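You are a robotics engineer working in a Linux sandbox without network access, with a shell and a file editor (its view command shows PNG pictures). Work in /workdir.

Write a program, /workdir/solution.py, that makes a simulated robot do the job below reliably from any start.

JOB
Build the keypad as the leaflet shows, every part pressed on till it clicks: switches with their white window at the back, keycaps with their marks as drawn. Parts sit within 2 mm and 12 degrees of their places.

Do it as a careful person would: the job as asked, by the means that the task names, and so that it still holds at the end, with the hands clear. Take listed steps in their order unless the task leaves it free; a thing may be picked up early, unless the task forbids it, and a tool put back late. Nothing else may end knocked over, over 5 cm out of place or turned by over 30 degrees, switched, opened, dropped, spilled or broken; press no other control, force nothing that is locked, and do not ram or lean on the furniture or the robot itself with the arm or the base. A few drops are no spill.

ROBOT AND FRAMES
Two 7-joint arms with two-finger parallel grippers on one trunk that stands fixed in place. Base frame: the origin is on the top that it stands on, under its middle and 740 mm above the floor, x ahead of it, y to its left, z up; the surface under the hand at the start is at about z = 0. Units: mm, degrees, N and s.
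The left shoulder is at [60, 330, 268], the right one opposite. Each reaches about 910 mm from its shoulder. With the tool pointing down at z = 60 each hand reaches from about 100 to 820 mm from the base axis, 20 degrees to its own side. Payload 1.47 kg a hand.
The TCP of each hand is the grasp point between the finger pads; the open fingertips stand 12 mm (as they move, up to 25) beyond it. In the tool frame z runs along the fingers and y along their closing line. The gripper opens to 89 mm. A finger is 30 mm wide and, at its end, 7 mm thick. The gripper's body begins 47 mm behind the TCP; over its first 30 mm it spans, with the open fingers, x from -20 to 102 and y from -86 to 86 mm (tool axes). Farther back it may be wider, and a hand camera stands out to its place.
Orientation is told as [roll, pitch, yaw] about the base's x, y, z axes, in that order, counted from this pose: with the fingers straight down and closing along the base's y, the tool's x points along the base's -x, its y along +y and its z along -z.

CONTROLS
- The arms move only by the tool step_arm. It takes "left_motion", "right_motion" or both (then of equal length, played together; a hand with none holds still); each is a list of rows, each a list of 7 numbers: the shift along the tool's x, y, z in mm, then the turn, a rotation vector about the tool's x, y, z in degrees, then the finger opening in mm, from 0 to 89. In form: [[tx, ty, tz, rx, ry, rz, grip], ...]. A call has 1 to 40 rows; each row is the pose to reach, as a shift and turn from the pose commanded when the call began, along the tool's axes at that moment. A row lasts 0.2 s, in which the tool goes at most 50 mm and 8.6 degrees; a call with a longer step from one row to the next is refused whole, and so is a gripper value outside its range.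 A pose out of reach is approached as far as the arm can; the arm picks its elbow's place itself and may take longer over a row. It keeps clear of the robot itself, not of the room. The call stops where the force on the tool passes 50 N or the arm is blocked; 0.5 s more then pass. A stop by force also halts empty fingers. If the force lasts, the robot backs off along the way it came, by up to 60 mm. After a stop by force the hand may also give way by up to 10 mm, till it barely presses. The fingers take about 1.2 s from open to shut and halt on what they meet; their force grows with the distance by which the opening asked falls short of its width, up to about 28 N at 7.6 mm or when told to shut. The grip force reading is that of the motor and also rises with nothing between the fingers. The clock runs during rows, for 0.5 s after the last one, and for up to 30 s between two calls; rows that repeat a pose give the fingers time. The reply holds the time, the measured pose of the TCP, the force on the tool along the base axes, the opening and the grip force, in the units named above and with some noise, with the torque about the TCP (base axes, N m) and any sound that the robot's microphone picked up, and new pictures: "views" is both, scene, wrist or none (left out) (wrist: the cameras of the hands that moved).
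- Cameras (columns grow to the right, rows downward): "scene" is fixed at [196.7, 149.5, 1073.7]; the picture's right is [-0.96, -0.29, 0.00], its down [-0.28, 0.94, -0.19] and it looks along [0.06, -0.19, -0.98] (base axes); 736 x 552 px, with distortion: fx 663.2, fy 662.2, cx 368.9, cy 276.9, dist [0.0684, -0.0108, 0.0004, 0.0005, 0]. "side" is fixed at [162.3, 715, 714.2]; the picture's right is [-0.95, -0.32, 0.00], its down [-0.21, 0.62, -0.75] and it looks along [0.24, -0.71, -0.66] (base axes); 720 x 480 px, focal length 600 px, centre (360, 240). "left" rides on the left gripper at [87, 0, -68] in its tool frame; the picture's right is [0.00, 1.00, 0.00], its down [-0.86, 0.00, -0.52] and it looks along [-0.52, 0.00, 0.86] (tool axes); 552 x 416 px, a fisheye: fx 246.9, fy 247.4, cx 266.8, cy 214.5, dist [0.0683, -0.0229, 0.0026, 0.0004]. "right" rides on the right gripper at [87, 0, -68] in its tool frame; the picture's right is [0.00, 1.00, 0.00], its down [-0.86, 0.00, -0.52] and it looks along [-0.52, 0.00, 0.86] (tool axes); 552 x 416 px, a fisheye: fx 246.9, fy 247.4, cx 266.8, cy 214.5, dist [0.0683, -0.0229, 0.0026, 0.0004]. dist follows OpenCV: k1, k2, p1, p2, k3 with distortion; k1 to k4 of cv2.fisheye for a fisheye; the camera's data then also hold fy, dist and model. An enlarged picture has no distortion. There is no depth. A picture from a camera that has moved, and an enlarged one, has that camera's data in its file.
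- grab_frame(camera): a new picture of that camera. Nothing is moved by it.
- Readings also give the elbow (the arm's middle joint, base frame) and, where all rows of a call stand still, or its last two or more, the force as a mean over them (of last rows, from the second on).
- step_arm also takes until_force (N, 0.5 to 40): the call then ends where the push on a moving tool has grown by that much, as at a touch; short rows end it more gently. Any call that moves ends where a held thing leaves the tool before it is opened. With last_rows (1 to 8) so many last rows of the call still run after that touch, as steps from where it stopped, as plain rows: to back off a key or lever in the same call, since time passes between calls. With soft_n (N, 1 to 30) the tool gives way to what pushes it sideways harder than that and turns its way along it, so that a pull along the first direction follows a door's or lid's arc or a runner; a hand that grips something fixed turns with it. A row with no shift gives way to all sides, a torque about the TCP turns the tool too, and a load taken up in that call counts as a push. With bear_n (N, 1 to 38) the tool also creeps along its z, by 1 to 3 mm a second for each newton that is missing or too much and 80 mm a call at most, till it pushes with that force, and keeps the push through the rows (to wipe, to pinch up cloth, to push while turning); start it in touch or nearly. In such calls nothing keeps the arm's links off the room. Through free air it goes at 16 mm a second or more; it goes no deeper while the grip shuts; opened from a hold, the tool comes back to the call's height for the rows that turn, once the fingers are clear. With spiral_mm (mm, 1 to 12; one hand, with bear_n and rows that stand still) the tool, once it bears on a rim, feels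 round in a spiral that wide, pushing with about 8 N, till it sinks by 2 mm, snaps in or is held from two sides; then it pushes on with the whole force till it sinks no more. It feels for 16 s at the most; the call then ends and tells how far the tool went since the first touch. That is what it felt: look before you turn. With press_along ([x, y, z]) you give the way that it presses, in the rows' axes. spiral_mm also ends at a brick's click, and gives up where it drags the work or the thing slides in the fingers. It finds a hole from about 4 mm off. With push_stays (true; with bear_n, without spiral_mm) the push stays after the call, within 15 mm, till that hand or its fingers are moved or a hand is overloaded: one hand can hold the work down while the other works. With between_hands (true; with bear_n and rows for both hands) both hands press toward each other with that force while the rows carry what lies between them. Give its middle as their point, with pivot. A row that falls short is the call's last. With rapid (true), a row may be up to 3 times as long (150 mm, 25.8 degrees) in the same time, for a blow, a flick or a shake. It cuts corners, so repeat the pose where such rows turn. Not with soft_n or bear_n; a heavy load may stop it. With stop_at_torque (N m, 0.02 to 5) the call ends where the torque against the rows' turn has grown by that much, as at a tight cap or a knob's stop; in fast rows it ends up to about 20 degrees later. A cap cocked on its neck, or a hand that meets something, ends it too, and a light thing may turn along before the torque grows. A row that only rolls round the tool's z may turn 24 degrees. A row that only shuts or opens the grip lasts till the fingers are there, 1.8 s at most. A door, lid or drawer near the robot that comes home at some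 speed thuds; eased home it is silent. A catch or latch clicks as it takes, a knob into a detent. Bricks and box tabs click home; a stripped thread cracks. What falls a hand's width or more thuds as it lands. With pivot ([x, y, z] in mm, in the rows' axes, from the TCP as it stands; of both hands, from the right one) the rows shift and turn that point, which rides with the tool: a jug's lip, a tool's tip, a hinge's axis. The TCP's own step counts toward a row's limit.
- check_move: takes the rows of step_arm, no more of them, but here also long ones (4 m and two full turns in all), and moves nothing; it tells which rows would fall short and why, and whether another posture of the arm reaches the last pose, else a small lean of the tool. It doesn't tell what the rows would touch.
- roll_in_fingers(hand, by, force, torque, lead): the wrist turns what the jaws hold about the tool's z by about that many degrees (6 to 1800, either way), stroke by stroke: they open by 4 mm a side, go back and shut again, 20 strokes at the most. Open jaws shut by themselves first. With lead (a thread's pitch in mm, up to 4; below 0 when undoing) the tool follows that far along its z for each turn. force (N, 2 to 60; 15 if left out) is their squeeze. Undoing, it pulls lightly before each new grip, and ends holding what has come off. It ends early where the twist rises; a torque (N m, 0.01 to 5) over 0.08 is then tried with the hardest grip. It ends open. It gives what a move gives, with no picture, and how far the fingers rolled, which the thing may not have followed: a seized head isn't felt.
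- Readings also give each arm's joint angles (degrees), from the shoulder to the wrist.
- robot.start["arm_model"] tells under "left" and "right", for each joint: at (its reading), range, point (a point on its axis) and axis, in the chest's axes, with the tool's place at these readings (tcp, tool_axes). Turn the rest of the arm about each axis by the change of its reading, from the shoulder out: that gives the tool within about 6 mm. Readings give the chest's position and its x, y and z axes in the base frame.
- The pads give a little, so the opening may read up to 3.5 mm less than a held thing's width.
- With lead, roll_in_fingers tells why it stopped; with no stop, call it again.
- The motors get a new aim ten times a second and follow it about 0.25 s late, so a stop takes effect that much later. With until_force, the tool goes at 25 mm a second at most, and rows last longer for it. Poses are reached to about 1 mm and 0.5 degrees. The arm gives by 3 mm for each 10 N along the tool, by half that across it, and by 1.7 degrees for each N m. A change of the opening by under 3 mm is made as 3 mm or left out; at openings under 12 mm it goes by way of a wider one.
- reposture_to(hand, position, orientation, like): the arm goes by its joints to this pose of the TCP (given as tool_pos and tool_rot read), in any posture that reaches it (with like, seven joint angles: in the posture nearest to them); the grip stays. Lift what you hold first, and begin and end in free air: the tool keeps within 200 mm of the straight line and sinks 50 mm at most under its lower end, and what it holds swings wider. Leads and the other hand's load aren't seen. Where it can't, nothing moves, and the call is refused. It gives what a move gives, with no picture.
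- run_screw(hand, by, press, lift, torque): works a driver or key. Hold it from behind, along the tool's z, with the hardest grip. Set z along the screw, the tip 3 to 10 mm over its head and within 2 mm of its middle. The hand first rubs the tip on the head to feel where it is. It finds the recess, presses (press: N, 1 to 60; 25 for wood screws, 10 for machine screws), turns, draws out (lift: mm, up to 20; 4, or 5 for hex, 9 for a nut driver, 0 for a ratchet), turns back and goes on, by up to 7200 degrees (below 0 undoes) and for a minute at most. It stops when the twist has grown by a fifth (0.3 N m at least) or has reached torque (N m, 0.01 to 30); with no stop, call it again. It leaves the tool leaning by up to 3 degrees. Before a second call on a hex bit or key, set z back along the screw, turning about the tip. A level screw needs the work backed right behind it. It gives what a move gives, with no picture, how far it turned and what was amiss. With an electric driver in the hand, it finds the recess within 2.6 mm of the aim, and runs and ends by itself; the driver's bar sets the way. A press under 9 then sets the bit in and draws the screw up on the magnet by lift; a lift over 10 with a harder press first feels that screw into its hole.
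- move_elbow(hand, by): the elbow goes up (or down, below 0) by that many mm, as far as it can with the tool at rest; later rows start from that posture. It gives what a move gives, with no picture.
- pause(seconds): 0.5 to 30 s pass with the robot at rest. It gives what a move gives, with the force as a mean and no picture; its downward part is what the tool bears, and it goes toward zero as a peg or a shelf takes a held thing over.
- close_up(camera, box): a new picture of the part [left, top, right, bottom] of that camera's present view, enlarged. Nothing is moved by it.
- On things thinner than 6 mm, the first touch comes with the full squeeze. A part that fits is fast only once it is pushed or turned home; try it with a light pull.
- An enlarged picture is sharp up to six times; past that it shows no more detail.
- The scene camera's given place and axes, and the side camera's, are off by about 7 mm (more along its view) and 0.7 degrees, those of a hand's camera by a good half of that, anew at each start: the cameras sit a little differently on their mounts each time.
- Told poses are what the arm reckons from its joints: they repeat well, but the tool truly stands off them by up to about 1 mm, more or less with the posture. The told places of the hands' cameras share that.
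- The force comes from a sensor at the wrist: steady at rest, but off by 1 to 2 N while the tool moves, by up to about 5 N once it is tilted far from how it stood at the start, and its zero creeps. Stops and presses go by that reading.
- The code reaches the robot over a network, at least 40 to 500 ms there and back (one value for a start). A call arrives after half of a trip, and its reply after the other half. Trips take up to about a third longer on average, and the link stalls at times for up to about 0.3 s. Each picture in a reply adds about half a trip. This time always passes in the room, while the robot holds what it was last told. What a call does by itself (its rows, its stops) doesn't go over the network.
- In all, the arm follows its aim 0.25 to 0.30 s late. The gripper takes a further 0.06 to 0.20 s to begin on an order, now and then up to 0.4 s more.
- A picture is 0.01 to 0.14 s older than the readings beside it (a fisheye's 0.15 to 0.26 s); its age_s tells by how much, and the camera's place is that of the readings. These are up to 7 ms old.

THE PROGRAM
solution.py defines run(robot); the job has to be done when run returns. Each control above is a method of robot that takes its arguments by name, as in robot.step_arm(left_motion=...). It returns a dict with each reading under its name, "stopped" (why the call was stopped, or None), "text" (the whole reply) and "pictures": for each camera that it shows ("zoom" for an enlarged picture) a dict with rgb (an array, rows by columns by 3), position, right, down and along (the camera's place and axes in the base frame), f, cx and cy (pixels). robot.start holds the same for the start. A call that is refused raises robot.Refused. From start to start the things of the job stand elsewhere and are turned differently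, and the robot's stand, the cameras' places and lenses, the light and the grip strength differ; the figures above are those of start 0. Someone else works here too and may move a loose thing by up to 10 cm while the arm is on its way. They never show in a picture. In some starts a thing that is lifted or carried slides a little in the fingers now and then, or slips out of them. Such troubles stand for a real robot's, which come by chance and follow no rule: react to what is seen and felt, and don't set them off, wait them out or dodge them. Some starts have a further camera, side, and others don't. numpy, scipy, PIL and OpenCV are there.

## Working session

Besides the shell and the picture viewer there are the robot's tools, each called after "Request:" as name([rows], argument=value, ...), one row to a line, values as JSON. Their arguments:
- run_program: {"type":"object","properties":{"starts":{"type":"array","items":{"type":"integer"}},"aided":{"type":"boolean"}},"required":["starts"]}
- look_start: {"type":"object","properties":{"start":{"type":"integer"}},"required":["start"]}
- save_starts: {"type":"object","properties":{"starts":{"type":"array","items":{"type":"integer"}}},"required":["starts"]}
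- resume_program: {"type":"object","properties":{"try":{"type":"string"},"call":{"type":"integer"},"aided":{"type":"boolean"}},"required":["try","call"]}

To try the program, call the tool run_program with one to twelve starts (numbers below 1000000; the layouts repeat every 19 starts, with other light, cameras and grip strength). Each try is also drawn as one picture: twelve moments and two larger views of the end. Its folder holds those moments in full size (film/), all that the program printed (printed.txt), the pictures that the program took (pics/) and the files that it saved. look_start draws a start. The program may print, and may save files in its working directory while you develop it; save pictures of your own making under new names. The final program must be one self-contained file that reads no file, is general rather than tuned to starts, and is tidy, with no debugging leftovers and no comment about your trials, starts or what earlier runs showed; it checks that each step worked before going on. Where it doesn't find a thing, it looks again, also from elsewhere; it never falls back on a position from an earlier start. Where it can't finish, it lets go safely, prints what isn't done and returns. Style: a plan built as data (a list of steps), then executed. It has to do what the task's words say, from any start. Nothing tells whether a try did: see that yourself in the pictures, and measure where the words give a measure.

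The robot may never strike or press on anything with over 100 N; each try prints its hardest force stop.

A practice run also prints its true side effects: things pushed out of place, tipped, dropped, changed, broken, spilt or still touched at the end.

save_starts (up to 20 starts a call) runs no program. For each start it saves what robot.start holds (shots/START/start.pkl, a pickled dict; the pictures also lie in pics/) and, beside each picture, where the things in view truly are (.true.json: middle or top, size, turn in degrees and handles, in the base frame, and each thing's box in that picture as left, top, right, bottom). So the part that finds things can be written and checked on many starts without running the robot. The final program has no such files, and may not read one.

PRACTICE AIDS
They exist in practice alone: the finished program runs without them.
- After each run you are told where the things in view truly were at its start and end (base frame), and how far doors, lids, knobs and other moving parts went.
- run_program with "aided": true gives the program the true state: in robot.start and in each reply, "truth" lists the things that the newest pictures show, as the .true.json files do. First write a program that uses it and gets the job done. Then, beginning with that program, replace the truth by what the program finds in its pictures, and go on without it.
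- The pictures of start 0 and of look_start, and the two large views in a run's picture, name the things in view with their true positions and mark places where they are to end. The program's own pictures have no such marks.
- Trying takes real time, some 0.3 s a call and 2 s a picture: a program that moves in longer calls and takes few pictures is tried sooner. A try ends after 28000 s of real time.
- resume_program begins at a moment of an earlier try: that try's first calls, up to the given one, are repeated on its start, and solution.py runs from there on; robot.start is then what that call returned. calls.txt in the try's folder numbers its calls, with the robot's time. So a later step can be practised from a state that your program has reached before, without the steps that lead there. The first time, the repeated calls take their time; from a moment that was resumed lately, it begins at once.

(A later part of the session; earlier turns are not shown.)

View /workdir/dev/v.png

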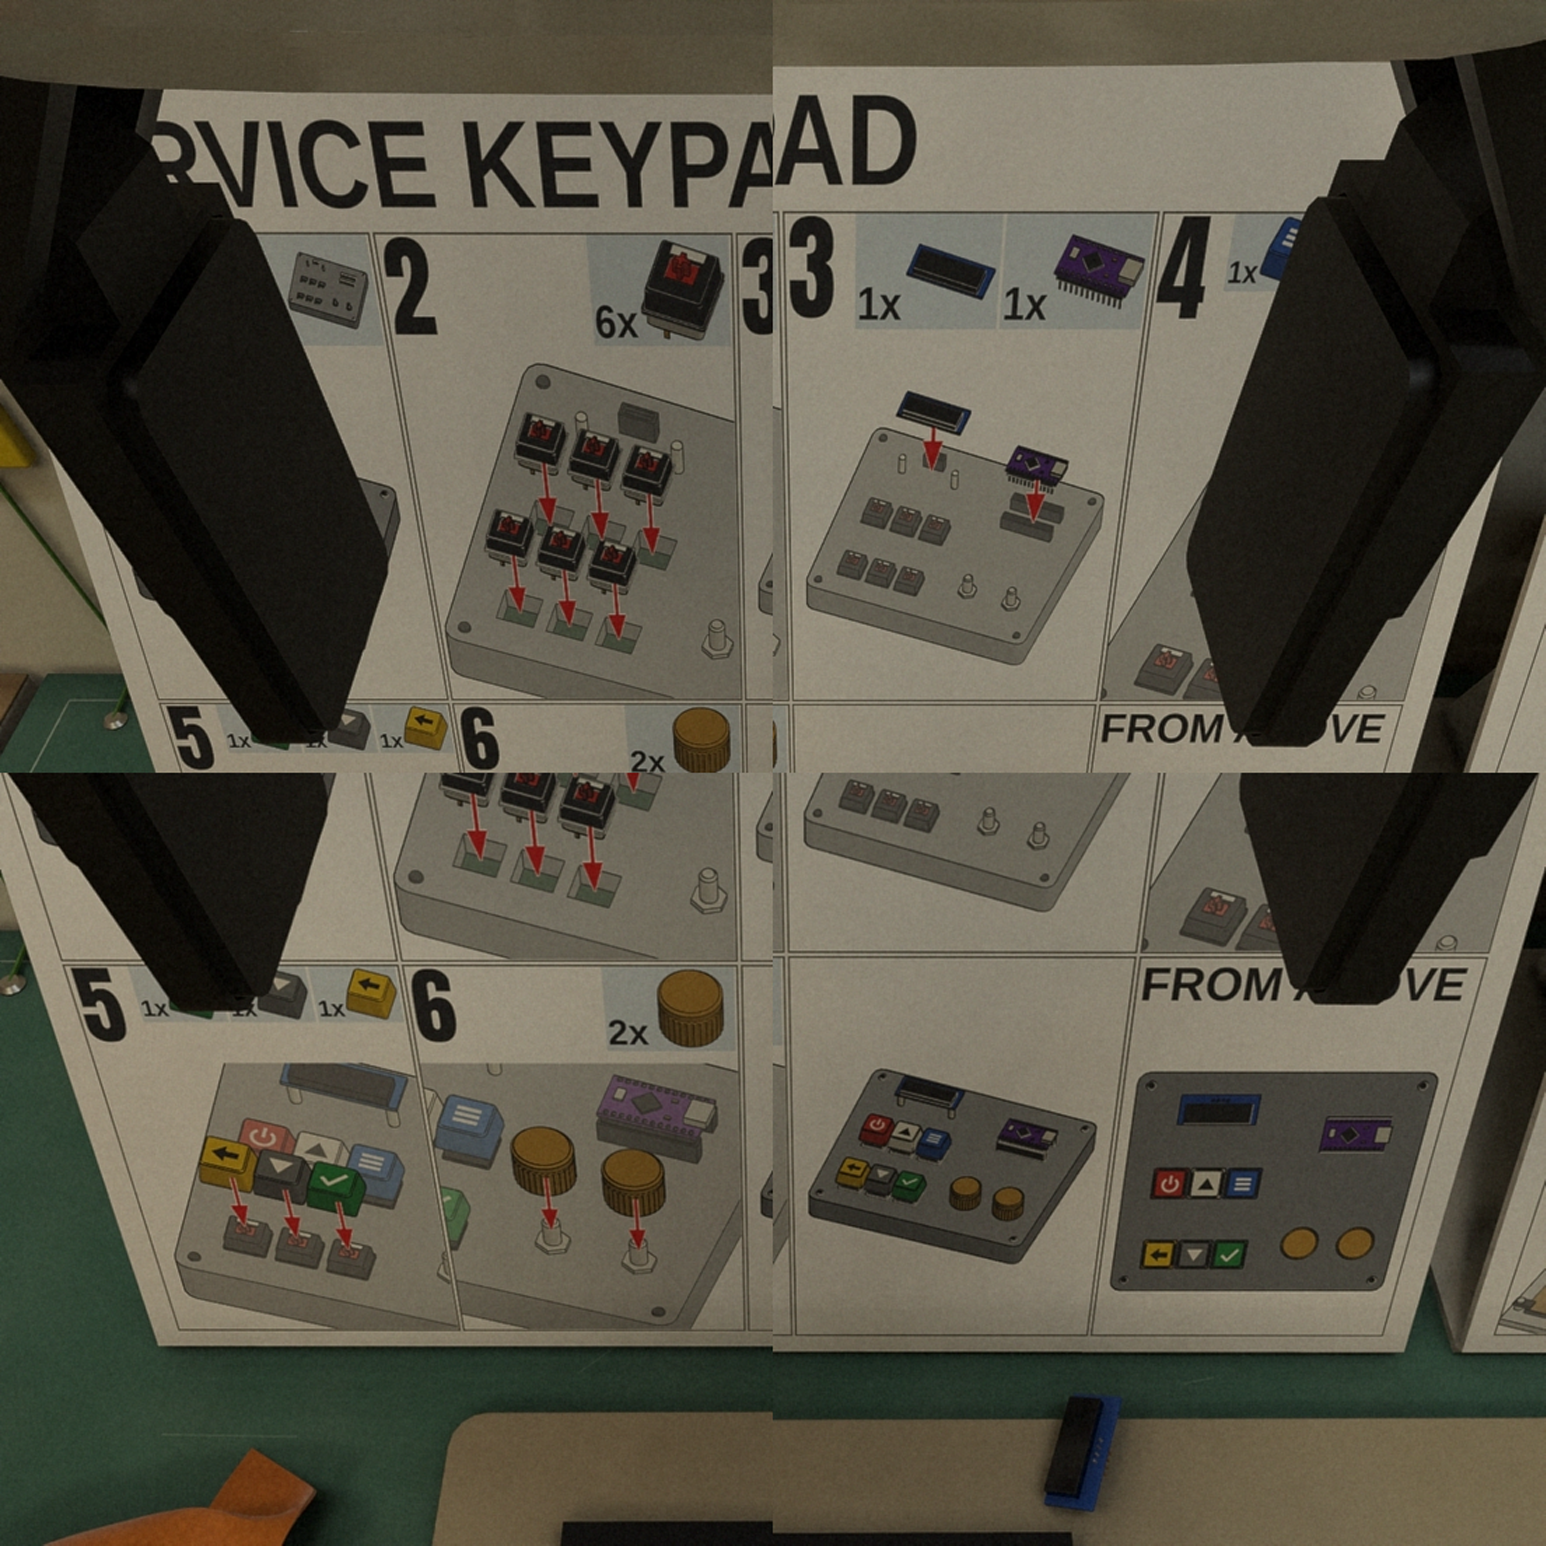

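View /workdir/runs/003_start17/film.png

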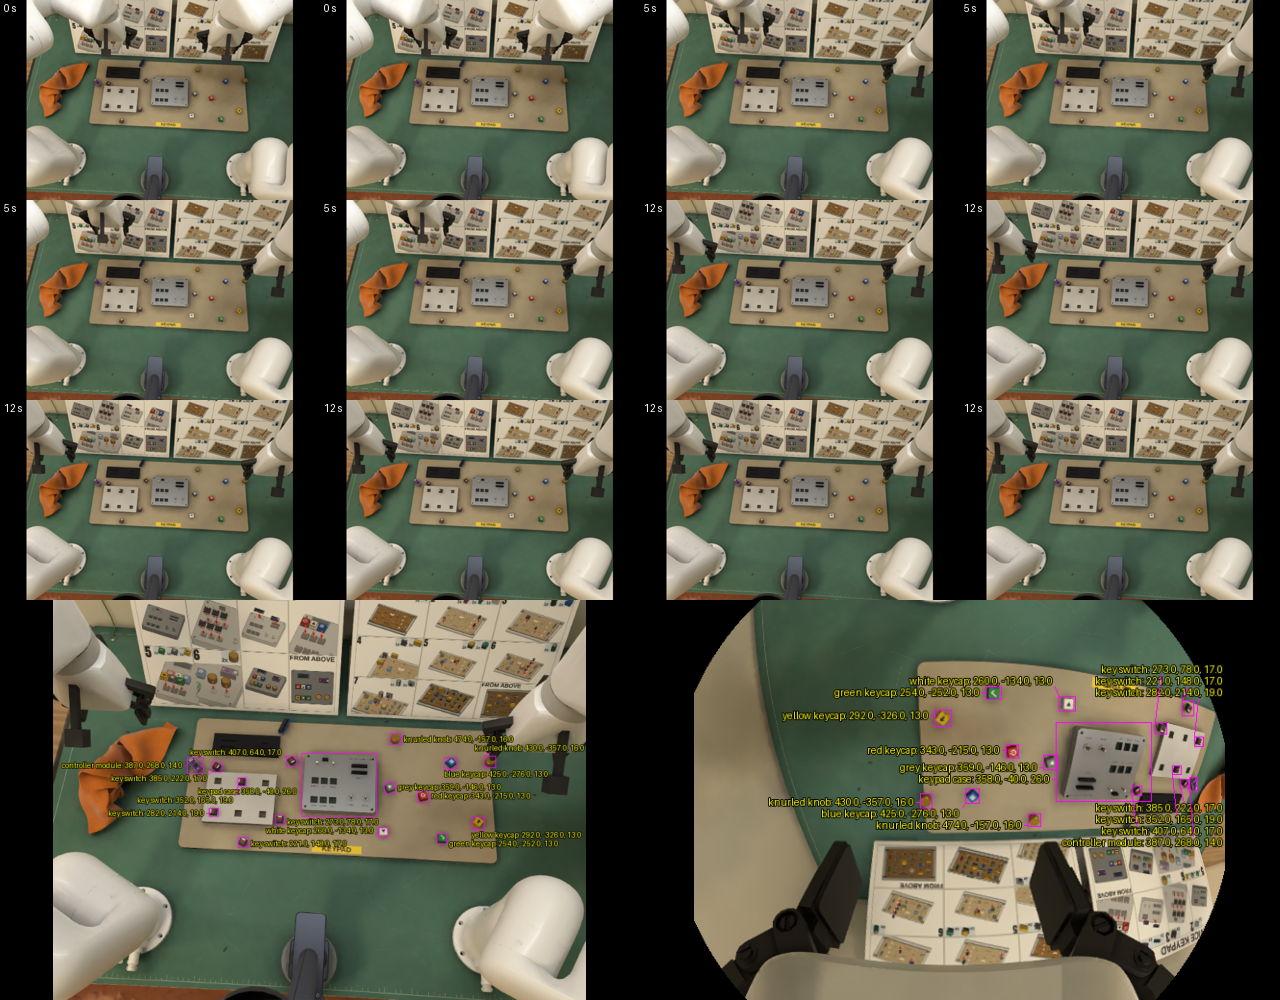

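View /workdir/runs/003_start17/pics/009_zoom.png

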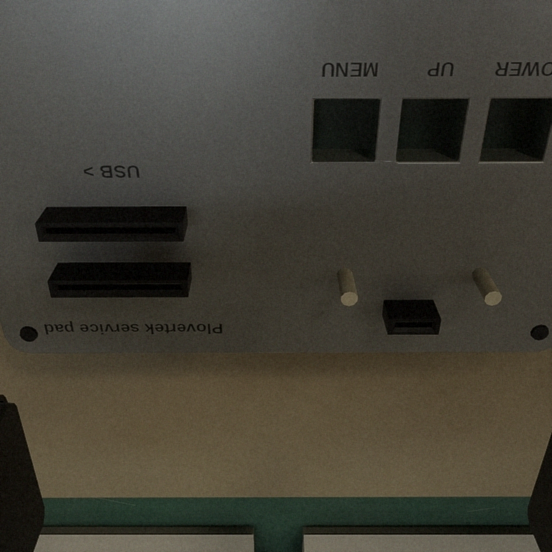

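```bash
cd /workdir; cat > dev/cam.py <<'EOF'
import numpy as np, cv2, pickle, json
def project(pic, P):
    P=np.asarray(P,float)
    M=np.array([pic['right'],pic['down'],pic['along']],float)
    q=(P-np.asarray(pic['position']))@M.T
    z=np.maximum(q[...,2],1e-3)
    x,y=q[...,0]/z,q[...,1]/z
    m=pic.get('model')
    if m=='fisheye':
        r=np.hypot(q[...,0],q[...,1])+1e-12; t=np.arctan2(r,q[...,2]); k=pic['dist']
        td=t*(1+k[0]*t**2+k[1]*t**4+k[2]*t**6+k[3]*t**8)
        x,y=q[...,0]/r*td,q[...,1]/r*td
    elif 'dist' in pic:
        k=pic['dist']; r2=np.minimum(x*x+y*y,2.0); s=1+k[0]*r2+k[1]*r2**2+k[4]*r2**3
        x,y=x*s+2*k[2]*x*y+k[3]*(r2+2*x*x), y*s+k[2]*(r2+2*y*y)+2*k[3]*x*y
    return np.stack([x*pic['f']+pic['cx'],y*pic.get('fy',pic['f'])+pic['cy']],-1)
def ortho(pic,x0,x1,y0,y1,z,res):
    xs=np.arange(x1,x0,-res); ys=np.arange(y1,y0,-res)
    X,Y=np.meshgrid(xs,ys,indexing='ij')
    uv=project(pic,np.stack([X,Y,X*0+z],-1)).astype(np.float32)
    return cv2.remap(pic['rgb'],uv[...,0],uv[...,1],cv2.INTER_CUBIC)
def load(path):
    d=json.load(open(path+'.json')); d['rgb']=cv2.imread(path+'.png')[:,:,::-1].copy(); return d
EOF
cd dev; python3 -c "
from cam import *
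out=[]
for i in (17,15,18,5,11,1):
    d=pickle.load(open(f'../shots/{i}/start.pkl','rb')); P=d.get('pictures',d)
    o=ortho(P['right'],-100,800,-900,600,0,2.5).copy()
    for y in range(-900,600,100):
        cv2.line(o,(int((600-y)/2.5),0),(int((600-y)/2.5),8),(255,0,0)); cv2.putText(o,str(y),(int((600-y)/2.5)-10,20),0,0.35,(255,0,0))
    for x in range(-100,800,100):
        cv2.putText(o,str(x),(0,int((800-x)/2.5)),0,0.35,(255,0,0))
    cv2.putText(o,str(i),(300,350),0,0.7,(255,255,0))
    out.append(o)
cv2.imwrite('v.png',np.vstack([np.hstack(out[:3]),np.hstack(out[3:])])[:,:,::-1])
for i in range(19):
    d=pickle.load(open(f'../shots/{i}/start.pkl','rb')); print(i,d['left_joint angles'],d['left_elbow'],d['right_joint angles'],d['right_elbow'])
"
```

```text
0 [39.7, -13.3, -13.7, 120.7, -3.3, 72.2, -152.6] [54.1, 350.9, 565.0] [61.6, -34.2, -24.2, 123.9, -13.4, 88.0, -138.3] [19.1, -450.0, 537.1]
1 [53.8, -26.2, -18.2, 125.9, -8.0, 79.3, -141.0] [23.0, 408.1, 553.0] [55.9, -19.5, -18.2, 124.0, -6.1, 74.7, -139.6] [45.1, -380.9, 560.9]
2 [61.6, -27.4, -23.9, 125.3, -10.9, 80.3, -138.2] [35.1, 421.1, 550.1] [61.7, -32.3, -24.7, 127.0, -13.0, 83.0, -138.0] [24.2, -443.1, 541.1]
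3 [53.1, -27.7, -17.6, 121.7, -8.1, 85.0, -141.8] [16.9, 413.0, 551.0] [59.8, -24.0, -21.6, 118.9, -8.7, 83.7, -139.1] [39.0, -403.9, 556.0]
4 [38.5, -16.4, -15.0, 128.1, -4.5, 67.8, -154.2] [42.0, 362.0, 563.1] [63.4, -30.9, -25.0, 121.1, -12.5, 87.5, -137.8] [31.0, -438.1, 543.9]
5 [-88.1, 52.8, 111.2, 112.7, -48.0, 91.9, -147.2] [116.0, 550.0, 459.7] [36.3, -9.5, 3.9, 113.3, 0.7, 76.2, -140.2] [60.9, -325.1, 565.8]
6 [38.0, -19.5, -15.9, 128.6, -5.6, 70.3, -155.1] [29.2, 371.9, 561.0] [82.5, -24.4, -50.3, 122.6, -19.4, 74.5, -139.9] [88.0, -425.0, 548.9]
7 [60.1, -19.8, -21.3, 122.2, -7.4, 76.3, -138.4] [50.0, 386.1, 559.8] [77.2, -37.5, -43.8, 121.6, -24.9, 87.6, -138.9] [62.9, -483.0, 523.9]
8 [39.7, -12.4, -13.5, 121.6, -3.0, 70.5, -152.4] [58.0, 348.0, 564.9] [61.9, -34.3, -24.2, 122.7, -13.4, 89.2, -138.3] [20.1, -450.9, 537.0]
9 [61.2, -23.9, -23.2, 123.9, -9.4, 78.5, -138.2] [42.1, 405.0, 555.0] [61.2, -22.2, -22.3, 118.5, -8.2, 82.3, -138.5] [45.9, -396.9, 558.1]
10 [61.1, -24.0, -22.5, 120.2, -9.2, 82.3, -138.5] [41.0, 405.0, 555.0] [82.1, -25.9, -50.2, 123.5, -20.3, 74.7, -139.5] [87.0, -432.1, 546.0]
11 [35.9, -10.9, 3.3, 112.7, 0.7, 78.0, -141.0] [55.2, 329.9, 565.9] [72.7, -52.1, -38.4, 125.4, -29.7, 98.4, -138.1] [30.0, -536.1, 479.8]
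12 [63.2, -36.4, -35.4, 123.3, -20.1, 87.9, -145.7] [24.0, 468.0, 529.1] [82.7, -23.4, -50.5, 122.2, -18.6, 74.1, -140.2] [89.0, -420.1, 550.1]
13 [61.3, -25.3, -23.8, 125.5, -10.1, 78.2, -138.2] [38.8, 411.9, 552.8] [74.7, -42.4, -44.8, 130.7, -28.8, 83.1, -138.0] [51.1, -504.1, 509.0]
14 [61.4, -27.3, -24.2, 126.5, -11.1, 78.8, -138.2] [35.2, 420.9, 550.2] [83.3, -17.4, -50.8, 118.8, -14.0, 72.9, -141.9] [93.7, -389.9, 557.8]
15 [27.7, 6.4, 10.7, 88.7, -1.2, 85.0, -141.5] [130.1, 281.9, 554.1] [-60.2, -19.4, 45.2, 120.9, 14.2, 73.5, 159.2] [61.0, -256.9, 557.2]
16 [61.4, -25.1, -23.2, 122.7, -9.7, 80.8, -138.4] [39.1, 410.9, 553.9] [77.6, -36.9, -45.6, 125.4, -25.7, 83.0, -138.4] [65.2, -480.9, 523.9]
17 [38.9, -13.2, -14.0, 126.6, -3.5, 66.3, -153.2] [54.2, 350.9, 565.0] [80.6, -30.3, -49.7, 127.0, -23.8, 75.3, -138.2] [80.0, -454.0, 537.9]
18 [-35.5, -31.4, 21.1, 128.6, 11.0, 81.2, 161.1] [-19.9, 249.9, 544.1] [24.4, 4.6, 13.1, 95.5, -1.1, 80.0, -142.4] [123.1, -288.0, 555.8]
```

View /workdir/dev/v.png

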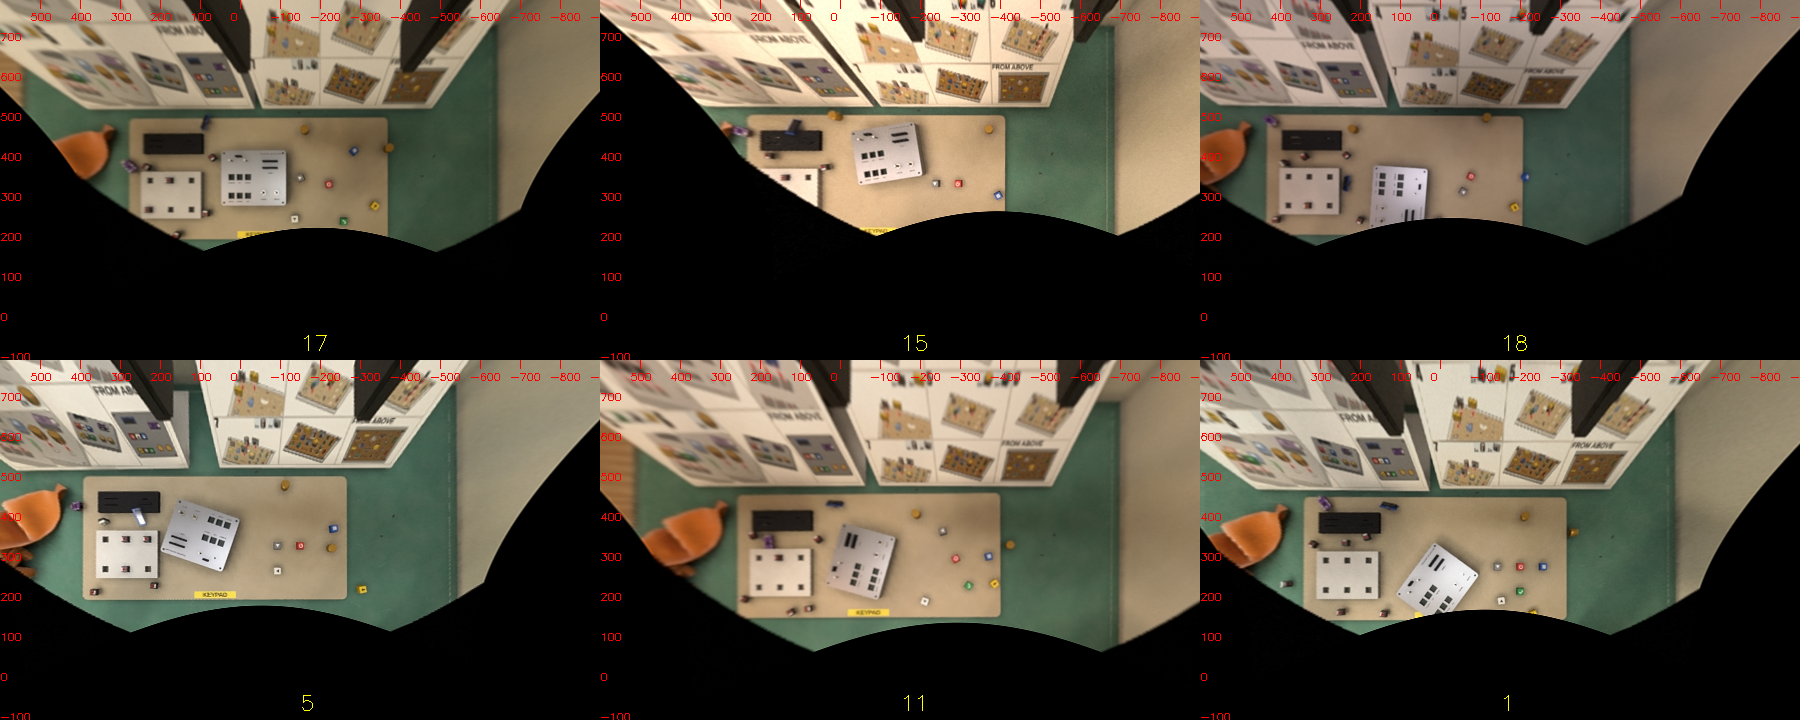

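```bash
cd /workdir; cat > dev/base.py <<'EOF'
import math, pickle
import numpy as np
import cv2
from scipy.spatial.transform import Rotation as Rot

DOWN = np.diag([-1.0, 1.0, -1.0])
def rot_of(rpy):
    return Rot.from_euler('xyz', rpy, degrees=True).as_matrix() @ DOWN
def rpy_of(R):
    return [float(a) for a in Rot.from_matrix(R @ DOWN).as_euler('xyz', degrees=True)]
def Rz(a): return Rot.from_euler('z', a, degrees=True).as_matrix()
def Ry(a): return Rot.from_euler('y', a, degrees=True).as_matrix()
def Rx(a): return Rot.from_euler('x', a, degrees=True).as_matrix()
def expm(v): return cv2.Rodrigues(np.asarray(v, float))[0]
def logm(R): return Rot.from_matrix(R).as_rotvec()
class Kin:
    def __init__(s, start, side):
        m = start['arm_model'][side]; c = np.array(start['chest position'])
        s.at = np.array(m['at']); s.lim = np.array(m['range']); s.pt = np.array(m['point']) + c
        s.ax = np.array(m['axis']); s.ax /= np.linalg.norm(s.ax, axis=1)[:, None]
        s.tcp = np.array(m['tcp']) + c; s.R0 = rot_of(start[side + '_tool_rot']); s.side = side
    def fk(s, q):
        R, t = np.eye(3), np.zeros(3); P, A = [], []
        for p, a, d in zip(s.pt, s.ax, np.radians(q - s.at)):
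            P.append(R @ p + t); A.append(R @ a)
            E = expm(a * d); t = t + R @ (p - E @ p); R = R @ E
        return R @ s.tcp + t, R @ s.R0, np.array(P), np.array(A)
    def ik(s, p, R, q, j3=0.0):
        q = np.array(q, float)
        for _ in range(60):
            fp, fR, P, A = s.fk(q)
            e = np.r_[p - fp, 200 * logm(R @ fR.T), (j3 - q[2])]
            J = np.vstack([np.cross(A, fp - P).T * np.pi / 180, 200 * A.T * np.pi / 180, np.eye(7)[2]])
            d = np.linalg.solve(J.T @ J + 0.01 * np.eye(7), J.T @ e)
            q += d * min(1, 20 / (np.abs(d).max() + 1e-9))
            if np.abs(d).max() < 0.01: break
        q[6] = (q[6] + 180) % 360 - 180
        return q, np.linalg.norm(e[:6])
class Hand:
    def __init__(s, robot, side):
        s.robot, s.side = robot, side; s.kin = Kin(robot.start, side)
        s.read(robot.start); s.p = s.mp.copy(); s.R = s.mR.copy(); s.grip = 89
    def read(s, r):
        s.last = r
        s.mp = np.array(r[s.side + '_tool_pos'], float); s.mR = rot_of(r[s.side + '_tool_rot'])
        s.gap = r[s.side + '_finger_gap']; s.force = np.array(r[s.side+'_force']); s.q = np.array(r[s.side + '_joint angles'])
    def go(s, p=None, R=None, grip=None, step=40, hold=1, **kw):
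        p = s.p if p is None else np.array(p, float); R = s.R if R is None else R
        grip = s.grip if grip is None else grip
        d = s.R.T @ (p - s.p); rv = Rot.from_matrix(s.R.T @ R).as_rotvec(degrees=True)
        n = max(1, int(math.ceil(max(np.linalg.norm(d) / step, np.linalg.norm(rv) / 8))))
        rows = [[*map(float, d * k / n), *map(float, rv * k / n), float(grip)] for k in range(1, n + 1)]
        rows += [rows[-1]] * hold
        r = s.robot.step_arm(**{s.side + '_motion': rows}, **kw)
        s.read(r); s.p, s.R, s.grip = p, R, grip
        if r['stopped']:
            print('STOP', r['stopped']); s.p, s.R = s.mp.copy(), s.mR.copy()
        return r
    def jump(s, p, R, j3=0.0):
        p = np.array(p, float); seed = s.q.copy()
        a = math.degrees(math.atan2(p[1] - s.kin.pt[0][1], p[0] - s.kin.pt[0][0]))
        seed = np.array([a * s.kin.ax[0][2], 0, 0, 120, 0, 60, 0.])
        q, e = s.kin.ik(p, R, seed, j3)
        r = s.robot.reposture_to(hand=s.side, position=p.tolist(), orientation=rpy_of(R), like=q.tolist())
        s.read(r); s.p, s.R = p, R
        print('jump', q.round(1), round(e, 2), '->', s.q, (s.mp - p).round(2), r['time_s'], r['stopped'])
        return r
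CAM_P = np.array([87., 0, -68]); CAM_A = np.array([-0.518, 0, 0.855])
def save(name, pic):
    cv2.imwrite(name + '.png', pic['rgb'][:, :, ::-1])
    pickle.dump(pic, open(name + '.pkl', 'wb'))
EOF
cat dev/base.py > solution.py; cat >> solution.py <<'EOF'
def run(robot):
    import os, time
    L, Rr = Hand(robot, 'left'), Hand(robot, 'right')
    t=time.time()
    r = Rr.jump([330, -300, 250], Rz(-90) @ DOWN)
    print(r['text'], time.time()-t)
    for yaw in (-90, 180, 90, 30, 10, 0):
        L.jump([330, 150, 200], Rz(yaw) @ DOWN)
        r = L.go([330, 150, 100]); print('  down', L.q, (L.mp - L.p).round(2), r['left_elbow'])
        r = L.go([330, 150, 200]); print('  up  ', L.q, (L.mp - L.p).round(2), r['left_elbow'])
    L.jump([330, 150, 200], Rz(180) @ DOWN)
    for p in ([330,-50,200],[400,-50,200],[220,150,200],[330,330,200],[330,150,200]):
        r = L.go(p); print('  move', p, L.q, (L.mp - L.p).round(2), r['left_elbow'])
    for yaw in (90, 180, 270, 180):
        r = L.go(R=Rz(yaw) @ DOWN); print('  turn', yaw, L.q, (L.mp - L.p).round(2), r['left_elbow'])
    for tilt in (Ry(40), Ry(-40), Rx(40), Rx(-40), np.eye(3)):
        r = L.go(R=Rz(180) @ DOWN @ tilt); print('  tilt', L.q, (L.mp - L.p).round(2), r['left_elbow'], L.force)
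    print(time.time()-t)
    L.jump([150, 60, 120], Rz(180) @ DOWN)
    for g in (89, 60, 40, 30, 20, 12, 0):
        L.go([150, 60, 32], grip=g, hold=6)
        r = L.go([150, 60, 5], step=1, until_force=4, hold=0)
        print('touch', g, L.gap, L.mp, L.force, r['time_s'], r['left_gripper_force'])
        r = robot.pause(seconds=0.5); L.read(r); print('   ', L.mp, L.force)
    print(r['text'])
    L.go([150, 60, 100])
    print(time.time()-t)
EOF
```

```text
(no output)
```

Request:
run_program(starts=[17])

```text
start 17: the program ran to its end; ended at 126 s after 57 calls; force stops 0; side effects: none; picture: runs/004_start17/film.png
truly, at the start (base frame, mm): keypad case middle [358.0, -40.0, 26.0], turned -90.0 degrees; key switch middle [282.0, 214.0, 19.0], turned 0.0 degrees; key switch middle [221.0, 148.0, 17.0], turned -112.0 degrees; key switch middle [273.0, 78.0, 17.0], turned -95.0 degrees; key switch middle [385.0, 222.0, 17.0], turned 152.0 degrees; key switch middle [352.0, 165.0, 19.0], turned 0.0 degrees; key switch middle [407.0, 64.0, 17.0], turned 128.0 degrees; red keycap middle [343.0, -215.0, 13.0], turned -165.0 degrees; white keycap middle [260.0, -134.0, 13.0], turned 95.0 degrees; blue keycap middle [425.0, -276.0, 13.0], turned -47.0 degrees; yellow keycap middle [292.0, -326.0, 13.0], turned 143.0 degrees; grey keycap middle [359.0, -146.0, 13.0], turned 26.0 degrees; green keycap middle [254.0, -252.0, 13.0], turned -1.0 degrees; knurled knob middle [474.0, -157.0, 16.0], turned -9.0 degrees; knurled knob middle [430.0, -357.0, 16.0], turned 19.0 degrees; controller module middle [387.0, 268.0, 14.0], turned 46.0 degrees
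truly, at the end (base frame, mm): keypad case middle [358.0, -40.0, 26.0], turned -90.0 degrees; key switch middle [282.0, 214.0, 19.0], turned 0.0 degrees; key switch middle [221.0, 148.0, 17.0], turned -112.0 degrees; key switch middle [273.0, 78.0, 17.0], turned -95.0 degrees; key switch middle [385.0, 222.0, 17.0], turned 152.0 degrees; key switch middle [352.0, 165.0, 19.0], turned 0.0 degrees; key switch middle [407.0, 64.0, 17.0], turned 128.0 degrees; red keycap middle [343.0, -215.0, 13.0], turned -165.0 degrees; white keycap middle [260.0, -134.0, 13.0], turned 95.0 degrees; blue keycap middle [425.0, -276.0, 13.0], turned -47.0 degrees; yellow keycap middle [292.0, -326.0, 13.0], turned 143.0 degrees; grey keycap middle [359.0, -146.0, 13.0], turned 26.0 degrees; green keycap middle [254.0, -252.0, 13.0], turned -1.0 degrees; knurled knob middle [474.0, -157.0, 16.0], turned -9.0 degrees; knurled knob middle [430.0, -357.0, 16.0], turned 19.0 degrees; controller module middle [387.0, 268.0, 14.0], turned 46.0 degrees
far along as the tool got
touch 89 88.7 [150.   60.   12.7] [ 0.2 -0.2  0.1] 86.9 0.1
    [150.   60.   12.7] [0.1 0.2 0.4]
STOP stopped in row 13 (left hand): the force on the tool changed by as much as was asked; the commanded pose now lies on the row's line, as far along as the tool got
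touch 60 59.9 [150.2  59.6  21.5] [ 0.2 -0.1 -0.4] 93.5 0.0
    [150.2  59.6  21.5] [ 0.1 -0.2  0. ]
STOP stopped in row 10 (left hand): the force on the tool changed by as much as was asked; the commanded pose now lies on the row's line, as far along as the tool got
touch 40 40.0 [150.1  60.5  24.3] [-0.1  0.4  0.5] 99.5 0.0
    [150.2  60.3  24.3] [ 0.1 -0.1  0. ]
STOP stopped in row 9 (left hand): the force on the tool changed by as much as was asked; the commanded pose now lies on the row's line, as far along as the tool got
touch 30 30.1 [149.7  59.5  25.3] [-0.1  0.   0.5] 105.3 0.1
    [149.7  59.5  25.3] [0.  0.1 0.2]
STOP stopped in row 9 (left hand): the force on the tool changed by as much as was asked; the commanded pose now lies on the row's line, as far along as the tool got
touch 20 20.0 [149.7  60.5  25.5] [ 0.2 -0.2  0.3] 111.1 0.1
    [149.7  60.5  25.5] [ 0.  -0.3  0.1]
STOP stopped in row 10 (left hand): the force on the tool changed by as much as was asked; the commanded pose now lies on the row's line, as far along as the tool got
touch 12 12.1 [150.4  60.   25.4] [-0.1  0.   0.6] 117.2 0.1
    [150.4  60.   25.4] [ 0.  -0.1  0.3]
STOP stopped in row 10 (left hand): the force on the tool changed by as much as was asked; the commanded pose now lies on the row's line, as far along as the tool got
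touch 0 0.0 [149.6  60.3  24.6] [0.  0.  0.5] 123.1 20.9
    [149.6  60.3  24.6] [ 0.1 -0.2  0.3]
time_s: 124.3
left_tool_pos: [149.6, 60.3, 24.6]
left_tool_rot: [0.0, 0.0, -179.9]
left_force: [0.1, -0.2, 0.3]
left_mean force: [0.14, -0.28, 0.26]
left_wrist_torque: [0.01, -0.01, 0.0]
left_finger_gap: 0.0
left_gripper_force: 21.3
left_joint angles: [66.6, -7.1, 5.5, 166.6, 1.9, 20.4, 70.4]
left_elbow: [61.9, 314.0, 565.0]
right_tool_pos: [329.8, -299.7, 249.9]
right_tool_rot: [0.2, -0.2, -89.9]
right_force: [0.1, 0.2, 0.2]
right_mean force: [0.05, 0.16, 0.3]
right_wrist_torque: [-0.02, 0.02, 0.01]
right_finger_gap: 88.7
right_gripper_force: 0.0
right_joint angles: [7.5, -41.7, -0.7, 148.6, -0.7, 72.9, -83.0]
right_elbow: [-93.9, -350.9, 522.0]
chest position: [-0.0, -0.0, 267.9]
chest axes: [[1.0, 0.0, 0.0], [0.0, 1.0, 0.0], [0.0, 0.0, 1.0]]
37.47053623199463
```

```bash
cd /workdir; head -75 runs/004_start17/printed.txt | cut -c1-200 | grep -v "^left_\|^right_\|^chest"
```

```text
jump [  6.4 -41.4  -0.  148.3  -0.   73.1 -83.6] 0.0 -> [  7.3 -41.6  -0.6 148.5  -0.7  72.9 -82.9] [-0.1  0.1  0. ] 2.3 None
time_s: 2.3
jump [ 3.370e+01 -2.700e+01  0.000e+00  1.473e+02  1.000e-01  5.970e+01
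  1.236e+02] 0.0 -> [ 3.400e+01 -2.700e+01 -3.000e-01  1.473e+02 -1.000e-01  5.960e+01
  1.238e+02] [ 0.2 -0.1  0.1] 8.7 None
  down [ 33.  -15.5   0.7 156.5   0.4  38.9 123.3] [-0.1  0.2  0.1] [37.0, 344.0, 563.9]
  up   [ 33.9 -27.   -0.2 147.4   0.   59.5 123.7] [ 0.1 -0.3 -0.2] [-12.1, 377.8, 553.1]
jump [ 33.7 -27.    0.  147.3   0.   59.7  33.7] 0.0 -> [ 32.5 -27.    1.  147.3   0.6  59.7  33. ] [ 0.  -0.1  0.2] 14.5 None
  down [ 31.9 -15.3   1.8 156.4   0.9  39.1  32.9] [-0.1  0.3 -0.2] [36.0, 343.1, 564.1]
  up   [ 31.5 -27.    2.1 147.4   1.1  59.6  32.7] [-0.1  0.  -0.6] [-15.3, 373.1, 553.1]
jump [ 33.7 -27.   -0.  147.3  -0.   59.7 -56.3] 0.02 -> [ 33.6 -27.1   0.2 147.4   0.   59.6 -56.5] [-0.2  0.1  0.1] 20.2 None
  down [ 33.4 -15.5   0.4 156.5   0.   39.  -56.3] [-0.5  0.4  0. ] [37.0, 344.9, 564.1]
  up   [ 3.330e+01 -2.720e+01  4.000e-01  1.475e+02  1.000e-01  5.960e+01
 -5.650e+01] [-0.4  0.3 -0.2] [-13.0, 377.0, 552.9]
jump [  33.7  -27.    -0.   147.3   -0.    59.6 -116.3] 0.0 -> [  34.1  -27.1   -0.3  147.5   -0.2   59.5 -116.3] [-0.2  0.  -0.3] 25.5 None
  down [  34.2  -15.6   -0.5  156.6   -0.3   38.9 -116.2] [-0.6  0.6  0.1] [37.0, 346.2, 564.0]
  up   [  34.3  -27.2   -0.6  147.5   -0.3   59.5 -116.1] [-0.1  0.3 -0.1] [-12.0, 379.9, 553.2]
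jump [  33.7  -27.    -0.   147.3   -0.    59.6 -136.3] 0.0 -> [  34.5  -27.1   -0.8  147.5   -0.4   59.5 -136. ] [ 0.   0.3 -0.2] 29.9 None
  down [  34.8  -15.5   -1.   156.5   -0.5   39.  -135.8] [-0.5 -0.4  0.3] [37.8, 347.0, 564.0]
  up   [  34.9  -27.1   -1.1  147.5   -0.6   59.5 -135.7] [-0.3 -0.3 -0.3] [-11.1, 381.1, 553.0]
jump [  33.7  -27.    -0.   147.4   -0.    59.6 -146.3] 0.0 -> [  34.5  -27.1   -0.7  147.4   -0.4   59.5 -146.1] [-0.3 -0.5 -0.4] 34.2 None
  down [  34.8  -15.5   -1.1  156.5   -0.5   38.9 -146. ] [-0.6 -0.5 -0.1] [38.1, 347.1, 564.0]
  up   [  35.   -27.2   -1.2  147.5   -0.6   59.6 -145.8] [-0.2  0.   0.1] [-11.0, 380.9, 553.0]
jump [ 33.7 -27.    0.  147.3   0.   59.7  33.7] 0.0 -> [ 32.5 -27.1   1.  147.3   0.8  59.8  32.8] [-0.1  0.2  0.4] 41.7 None
  move [330, -50, 200] [ 3.900e+01  1.100e+00  1.570e+01  1.204e+02 -1.000e-01  5.850e+01
  5.450e+01] [-0.4 -0.9  0.2] [94.9, 284.1, 560.0]
  move [400, -50, 200] [ 35.8   9.4  12.9 110.5  -2.1  60.4  49.4] [ 0.8 -0.3 -0.1] [133.1, 263.1, 549.1]
  move [220, 150, 200] [ 39.1 -48.4   8.  160.    6.7  68.2  41.7] [-0.4  0.3 -0.9] [-87.8, 441.1, 501.0]
  move [330, 330, 200] [ 21.4 -42.3 -19.3 155.4 -14.   66.   12.8] [-0.2  0.7  0. ] [-83.0, 405.0, 518.0]
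  move [330, 150, 200] [ 35.4 -27.   -1.5 147.4  -0.7  59.7  34.5] [-0.8 -0.5 -0.1] [-10.0, 381.1, 552.9]
  turn 90 [ 52.3 -28.3 -17.1 147.3  -9.4  60.2 -48.3] [-0.3  0.  -0.5] [14.1, 414.0, 549.9]
  turn 180 [ 35.3 -26.9  -1.6 147.3  -0.7  59.8  34.3] [ 0.3  0.3 -0.5] [-9.1, 380.9, 553.0]
  turn 270 [ 18.9 -27.6  13.7 147.1   7.3  60.3 117.4] [-0.2  0.  -0.7] [-30.0, 346.8, 550.8]
  turn 180 [ 35.9 -26.9  -2.  147.3  -1.1  59.8  34.7] [-0.2  0.  -0.4] [-9.1, 381.8, 553.0]
  tilt [ 26.5 -52.2  22.3 173.8 -20.6  28.1  60.9] [ 0.4  0.7 -0.4] [-130.0, 401.9, 485.9] [ 0.5  0.3 -0.3]
  tilt [ 33.5   4.6 -11.3 118.4  14.9  95.   18.1] [ 0.1  0.2 -0.3] [128.1, 296.9, 556.0] [-0.2 -0.4  0.2]
  tilt [ 47.   -1.6   4.4 126.4 -23.8  88.6  59.1] [ 0.4  0.1 -0.1] [87.0, 295.0, 562.0] [-0.8  0.9 -0.2]
  tilt [ 53.1 -46.1 -41.2 163.2  14.2  41.8   8.6] [-0.7  0.2  0.3] [-23.1, 497.9, 499.9] [ 0.6 -0.8  0.2]
  tilt [ 45.2 -27.6 -10.6 147.4  -5.6  59.8  38.7] [-0.3  0.   0. ] [2.9, 401.1, 552.0] [ 0.1  0.1 -0.3]
22.996687412261963
jump [ 71.5 -27.7   0.  162.2   0.   45.5  71.5] 0.0 -> [ 69.4 -27.8   2.5 162.3   1.2  45.5  71. ] [0.  0.6 0.1] 79.1 None
STOP stopped in row 22 (left hand): the force on the tool changed by as much as was asked; the commanded pose now lies on the row's line, as far along as the tool got
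touch 89 88.7 [150.   60.   12.7] [ 0.2 -0.2  0.1] 86.9 0.1
    [150.   60.   12.7] [0.1 0.2 0.4]
STOP stopped in row 13 (left hand): the force on the tool changed by as much as was asked; the commanded pose now lies on the row's line, as far along as the tool got
touch 60 59.9 [150.2  59.6  21.5] [ 0.2 -0.1 -0.4] 93.5 0.0
    [150.2  59.6  21.5] [ 0.1 -0.2  0. ]
STOP stopped in row 10 (left hand): the force on the tool changed by as much as was asked; the commanded pose now lies on the row's line, as far along as the tool got
touch 40 40.0 [150.1  60.5  24.3] [-0.1  0.4  0.5] 99.5 0.0
    [150.2  60.3  24.3] [ 0.1 -0.1  0. ]
STOP stopped in row 9 (left hand): the force on the tool changed by as much as was asked; the commanded pose now lies on the row's line, as far along as the tool got
touch 30 30.1 [149.7  59.5  25.3] [-0.1  0.   0.5] 105.3 0.1
    [149.7  59.5  25.3] [0.  0.1 0.2]
STOP stopped in row 9 (left hand): the force on the tool changed by as much as was asked; the commanded pose now lies on the row's line, as far along as the tool got
touch 20 20.0 [149.7  60.5  25.5] [ 0.2 -0.2  0.3] 111.1 0.1
    [149.7  60.5  25.5] [ 0.  -0.3  0.1]
STOP stopped in row 10 (left hand): the force on the tool changed by as much as was asked; the commanded pose now lies on the row's line, as far along as the tool got
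```

```bash
cd /workdir
cat >> dev/base.py <<'EOF'
def project(pic, P):
    P=np.asarray(P,float)
    M=np.array([pic['right'],pic['down'],pic['along']],float)
    q=(P-np.asarray(pic['position']))@M.T
    z=np.maximum(q[...,2],1e-3)
    x,y=q[...,0]/z,q[...,1]/z
    if pic.get('model')=='fisheye':
        r=np.hypot(q[...,0],q[...,1])+1e-12; t=np.arctan2(r,q[...,2]); k=pic['dist']
        td=t*(1+k[0]*t**2+k[1]*t**4+k[2]*t**6+k[3]*t**8)
        x,y=q[...,0]/r*td,q[...,1]/r*td
    return np.stack([x*pic['f']+pic['cx'],y*pic.get('fy',pic['f'])+pic['cy']],-1)
def camof(h):
    c = dict(h.robot.start.get('pictures', h.robot.start)[h.side]); c.pop('rgb')
    R0, p0 = rot_of(h.robot.start[h.side + '_tool_rot']), np.array(h.robot.start[h.side + '_tool_pos'])
    T = h.mR @ R0.T
    for k in ('right', 'down', 'along'): c[k] = T @ c[k]
    c['position'] = T @ (c['position'] - p0) + h.mp
    return c
def zoom(h, P, rad, name):
    c = camof(h); uv = project(c, P); half = c['f'] * rad / np.linalg.norm(P - c['position'])
    box = [max(0, uv[0] - half), max(0, uv[1] - half), min(551, uv[0] + half), min(415, uv[1] + half)]
    r = h.robot.close_up(camera=h.side, box=[int(round(b)) for b in box]); h.read(r)
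    pic = r['pictures']['zoom']; pic['tp'], pic['tR'], pic['side'], pic['gap'], pic['q'] = h.mp, h.mR, h.side, h.gap, h.q
    save(name, pic); return pic
def aim(P, R, dist, off=0):
    d = Ry(off) @ CAM_A
    return np.array(P, float) - R @ (CAM_P + dist * d)
np.set_printoptions(suppress=True, linewidth=200)
EOF
cat dev/base.py > solution.py; cat >> solution.py <<'EOF'
def run(robot):
    L, Rr = Hand(robot, 'left'), Hand(robot, 'right')
    T = robot.start['truth']
    pos = lambda n: [np.array(t['centre']) for t in T if t['name'] == n]
    Rr.jump([380, -330, 250], Rz(-90) @ DOWN)
    def views(h, name, P, rad, dist, yaws, tilts=(0,), off=0):
        for yaw in yaws:
            for tilt in tilts:
                R = Rz(yaw) @ DOWN @ Ry(tilt)
                p = aim(P, R, dist, off)
                if p[2] < 62: p = aim(P, R, dist + (62 - p[2]) * 1.2, off)
                if p[0] > 480: continue
                h.go([h.p[0], h.p[1], max(h.p[2], 130)])
                h.jump([p[0], p[1], max(p[2], 130)], R); h.go(p, hold=2)
                zoom(h, P, rad, f'{name}_{yaw}_{tilt}_{off}')
    c = pos('keypad case')[0]
    views(L, 'case', c, 105, 220, (0, 90, 180, -90), (0, 30))
    for nm, d, rad in (('holes', (-20, 36, 0), 42), ('disp', (47, 36, 8), 28), ('ctl', (33, -42, 6), 28), ('shaft', (-36, -38, 8), 30)):
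        views(L, nm, c + d, rad, 130, (0, 90, 180, -90), (0,))
        views(L, nm, c + d, rad, 130, (0, 90), (0,), off=31)
    views(L, 'sw', np.array([221, 148, 17.]), 20, 120, (0, 90, 180, -90), (0,-25))
    views(L, 'sw', np.array([221, 148, 17.]), 20, 120, (0, 90), (0,), off=31)
    views(L, 'hold', np.array([317, 165, 19.]), 85, 200, (0, 90, -90), (0,))
    views(L, 'foam', np.array([440, 165, 12.]), 85, 200, (0, 90, -90), (0,))
    views(L, 'ctrl', pos('controller module')[0], 26, 120, (0, 90, 180, -90), (0,-25))
    views(L, 'ctrl', pos('controller module')[0], 26, 120, (90,), (0,), off=31)
    views(L, 'oled', np.array([483, 82, 15.]), 30, 120, (0, 90, -90, 45, -45), (0,-25))
    for n in ('red', 'white', 'blue', 'yellow', 'grey', 'green'):
        P = pos(n + ' keycap')[0]
        if n == 'red':
            L.go([L.p[0], L.p[1], 200]); L.jump([380, 330, 250], Rz(90) @ DOWN)
        views(Rr, n, P, 20, 120, (90,), (0,), off=31)
        views(Rr, n, P, 20, 120, (90, -90), (0,))
    views(Rr, 'knob', np.array([474, -157, 16.]), 20, 120, (90, -90), (0, -25))
    views(Rr, 'knob', np.array([474, -157, 16.]), 20, 120, (90,), (0,), off=31)
    Rr.go([330, -250, 200])
    for g in (89, 40, 20, 10, 0):
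        Rr.go(grip=g, hold=7); zoom(Rr, Rr.mp + Rr.mR @ [0, 0, 10], 60 if g > 50 else 40, f'fing_{g}')
EOF
```

```text
(no output)
```

Request:
run_program(starts=[36], aided=true)

```text
start 36: the program crashed; ended at 8 s after 5 calls; force stops 0; side effects: none; picture: runs/005_start36/film.png
truly, at the start (base frame, mm): keypad case middle [358.0, -40.0, 26.0], turned -90.0 degrees; key switch middle [282.0, 214.0, 19.0], turned 0.0 degrees; key switch middle [221.0, 148.0, 17.0], turned -112.0 degrees; key switch middle [273.0, 78.0, 17.0], turned -95.0 degrees; key switch middle [385.0, 222.0, 17.0], turned 152.0 degrees; key switch middle [352.0, 165.0, 19.0], turned 0.0 degrees; key switch middle [407.0, 64.0, 17.0], turned 128.0 degrees; red keycap middle [343.0, -215.0, 13.0], turned -165.0 degrees; white keycap middle [260.0, -134.0, 13.0], turned 95.0 degrees; blue keycap middle [425.0, -276.0, 13.0], turned -47.0 degrees; yellow keycap middle [292.0, -326.0, 13.0], turned 143.0 degrees; grey keycap middle [359.0, -146.0, 13.0], turned 26.0 degrees; green keycap middle [253.0, -252.0, 13.0], turned -1.0 degrees; knurled knob middle [474.0, -157.0, 16.0], turned -9.0 degrees; knurled knob middle [430.0, -357.0, 16.0], turned 19.0 degrees; controller module middle [387.0, 268.0, 14.0], turned 46.0 degrees
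truly, at the end (base frame, mm): keypad case middle [358.0, -40.0, 26.0], turned -90.0 degrees; key switch middle [282.0, 214.0, 19.0], turned 0.0 degrees; key switch middle [221.0, 148.0, 17.0], turned -112.0 degrees; key switch middle [273.0, 78.0, 17.0], turned -95.0 degrees; key switch middle [385.0, 222.0, 17.0], turned 152.0 degrees; key switch middle [352.0, 165.0, 19.0], turned 0.0 degrees; key switch middle [407.0, 64.0, 17.0], turned 128.0 degrees; red keycap middle [343.0, -215.0, 13.0], turned -165.0 degrees; white keycap middle [260.0, -134.0, 13.0], turned 95.0 degrees; blue keycap middle [425.0, -276.0, 13.0], turned -47.0 degrees; yellow keycap middle [292.0, -326.0, 13.0], turned 143.0 degrees; grey keycap middle [359.0, -146.0, 13.0], turned 26.0 degrees; green keycap middle [253.0, -252.0, 13.0], turned -1.0 degrees; knurled knob middle [474.0, -157.0, 16.0], turned -9.0 degrees; knurled knob middle [430.0, -357.0, 16.0], turned 19.0 degrees; controller module middle [387.0, 268.0, 14.0], turned 46.0 degrees
jump [ -0.  -30.5  -0.  141.5   0.   69.  -90. ] 0.0 -> [  1.1 -30.4  -1.  141.4  -0.5  69.1 -89.5] [ 0.   0.1 -0.5] 2.0 None
jump [  53.8    3.9    0.   126.7   -0.    49.4 -126.2] 0.0 -> [  51.     3.9    2.7  126.6   -0.2   49.6 -126.3] [0.96 1.   0.  ] 5.4 None
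Traceback (most recent call last):
  File "solution.py", line 116, in run
    views(L, 'case', c, 105, 220, (0, 90, 180, -90), (0, 30))
    ~~~~~^^^^^^^^^^^^^^^^^^^^^^^^^^^^^^^^^^^^^^^^^^^^^^^^^^^^
  File "solution.py", line 114, in views
    zoom(h, P, rad, f'{name}_{yaw}_{tilt}_{off}')
    ~~~~^^^^^^^^^^^^^^^^^^^^^^^^^^^^^^^^^^^^^^^^^
  File "solution.py", line 93, in zoom
    r = h.robot.close_up(camera=h.side, box=[int(round(b)) for b in box]); h.read(r)
                                                                           ~~~~~~^^^
  File "solution.py", line 45, in read
    s.mp = np.array(r[s.side + '_tool_pos'], float); s.mR = rot_of(r[s.side + '_tool_rot'])
                    ~^^^^^^^^^^^^^^^^^^^^^^
KeyError: 'left_tool_pos'
```

```bash
cd /workdir; sed -i 's/for b in box\]); h.read(r)/for b in box])/' dev/base.py solution.py; sed -i "s/        print('jump'.*/        if r['stopped']: print('JUMP', r['stopped'])/" dev/base.py solution.py
```

```text
(no output)
```

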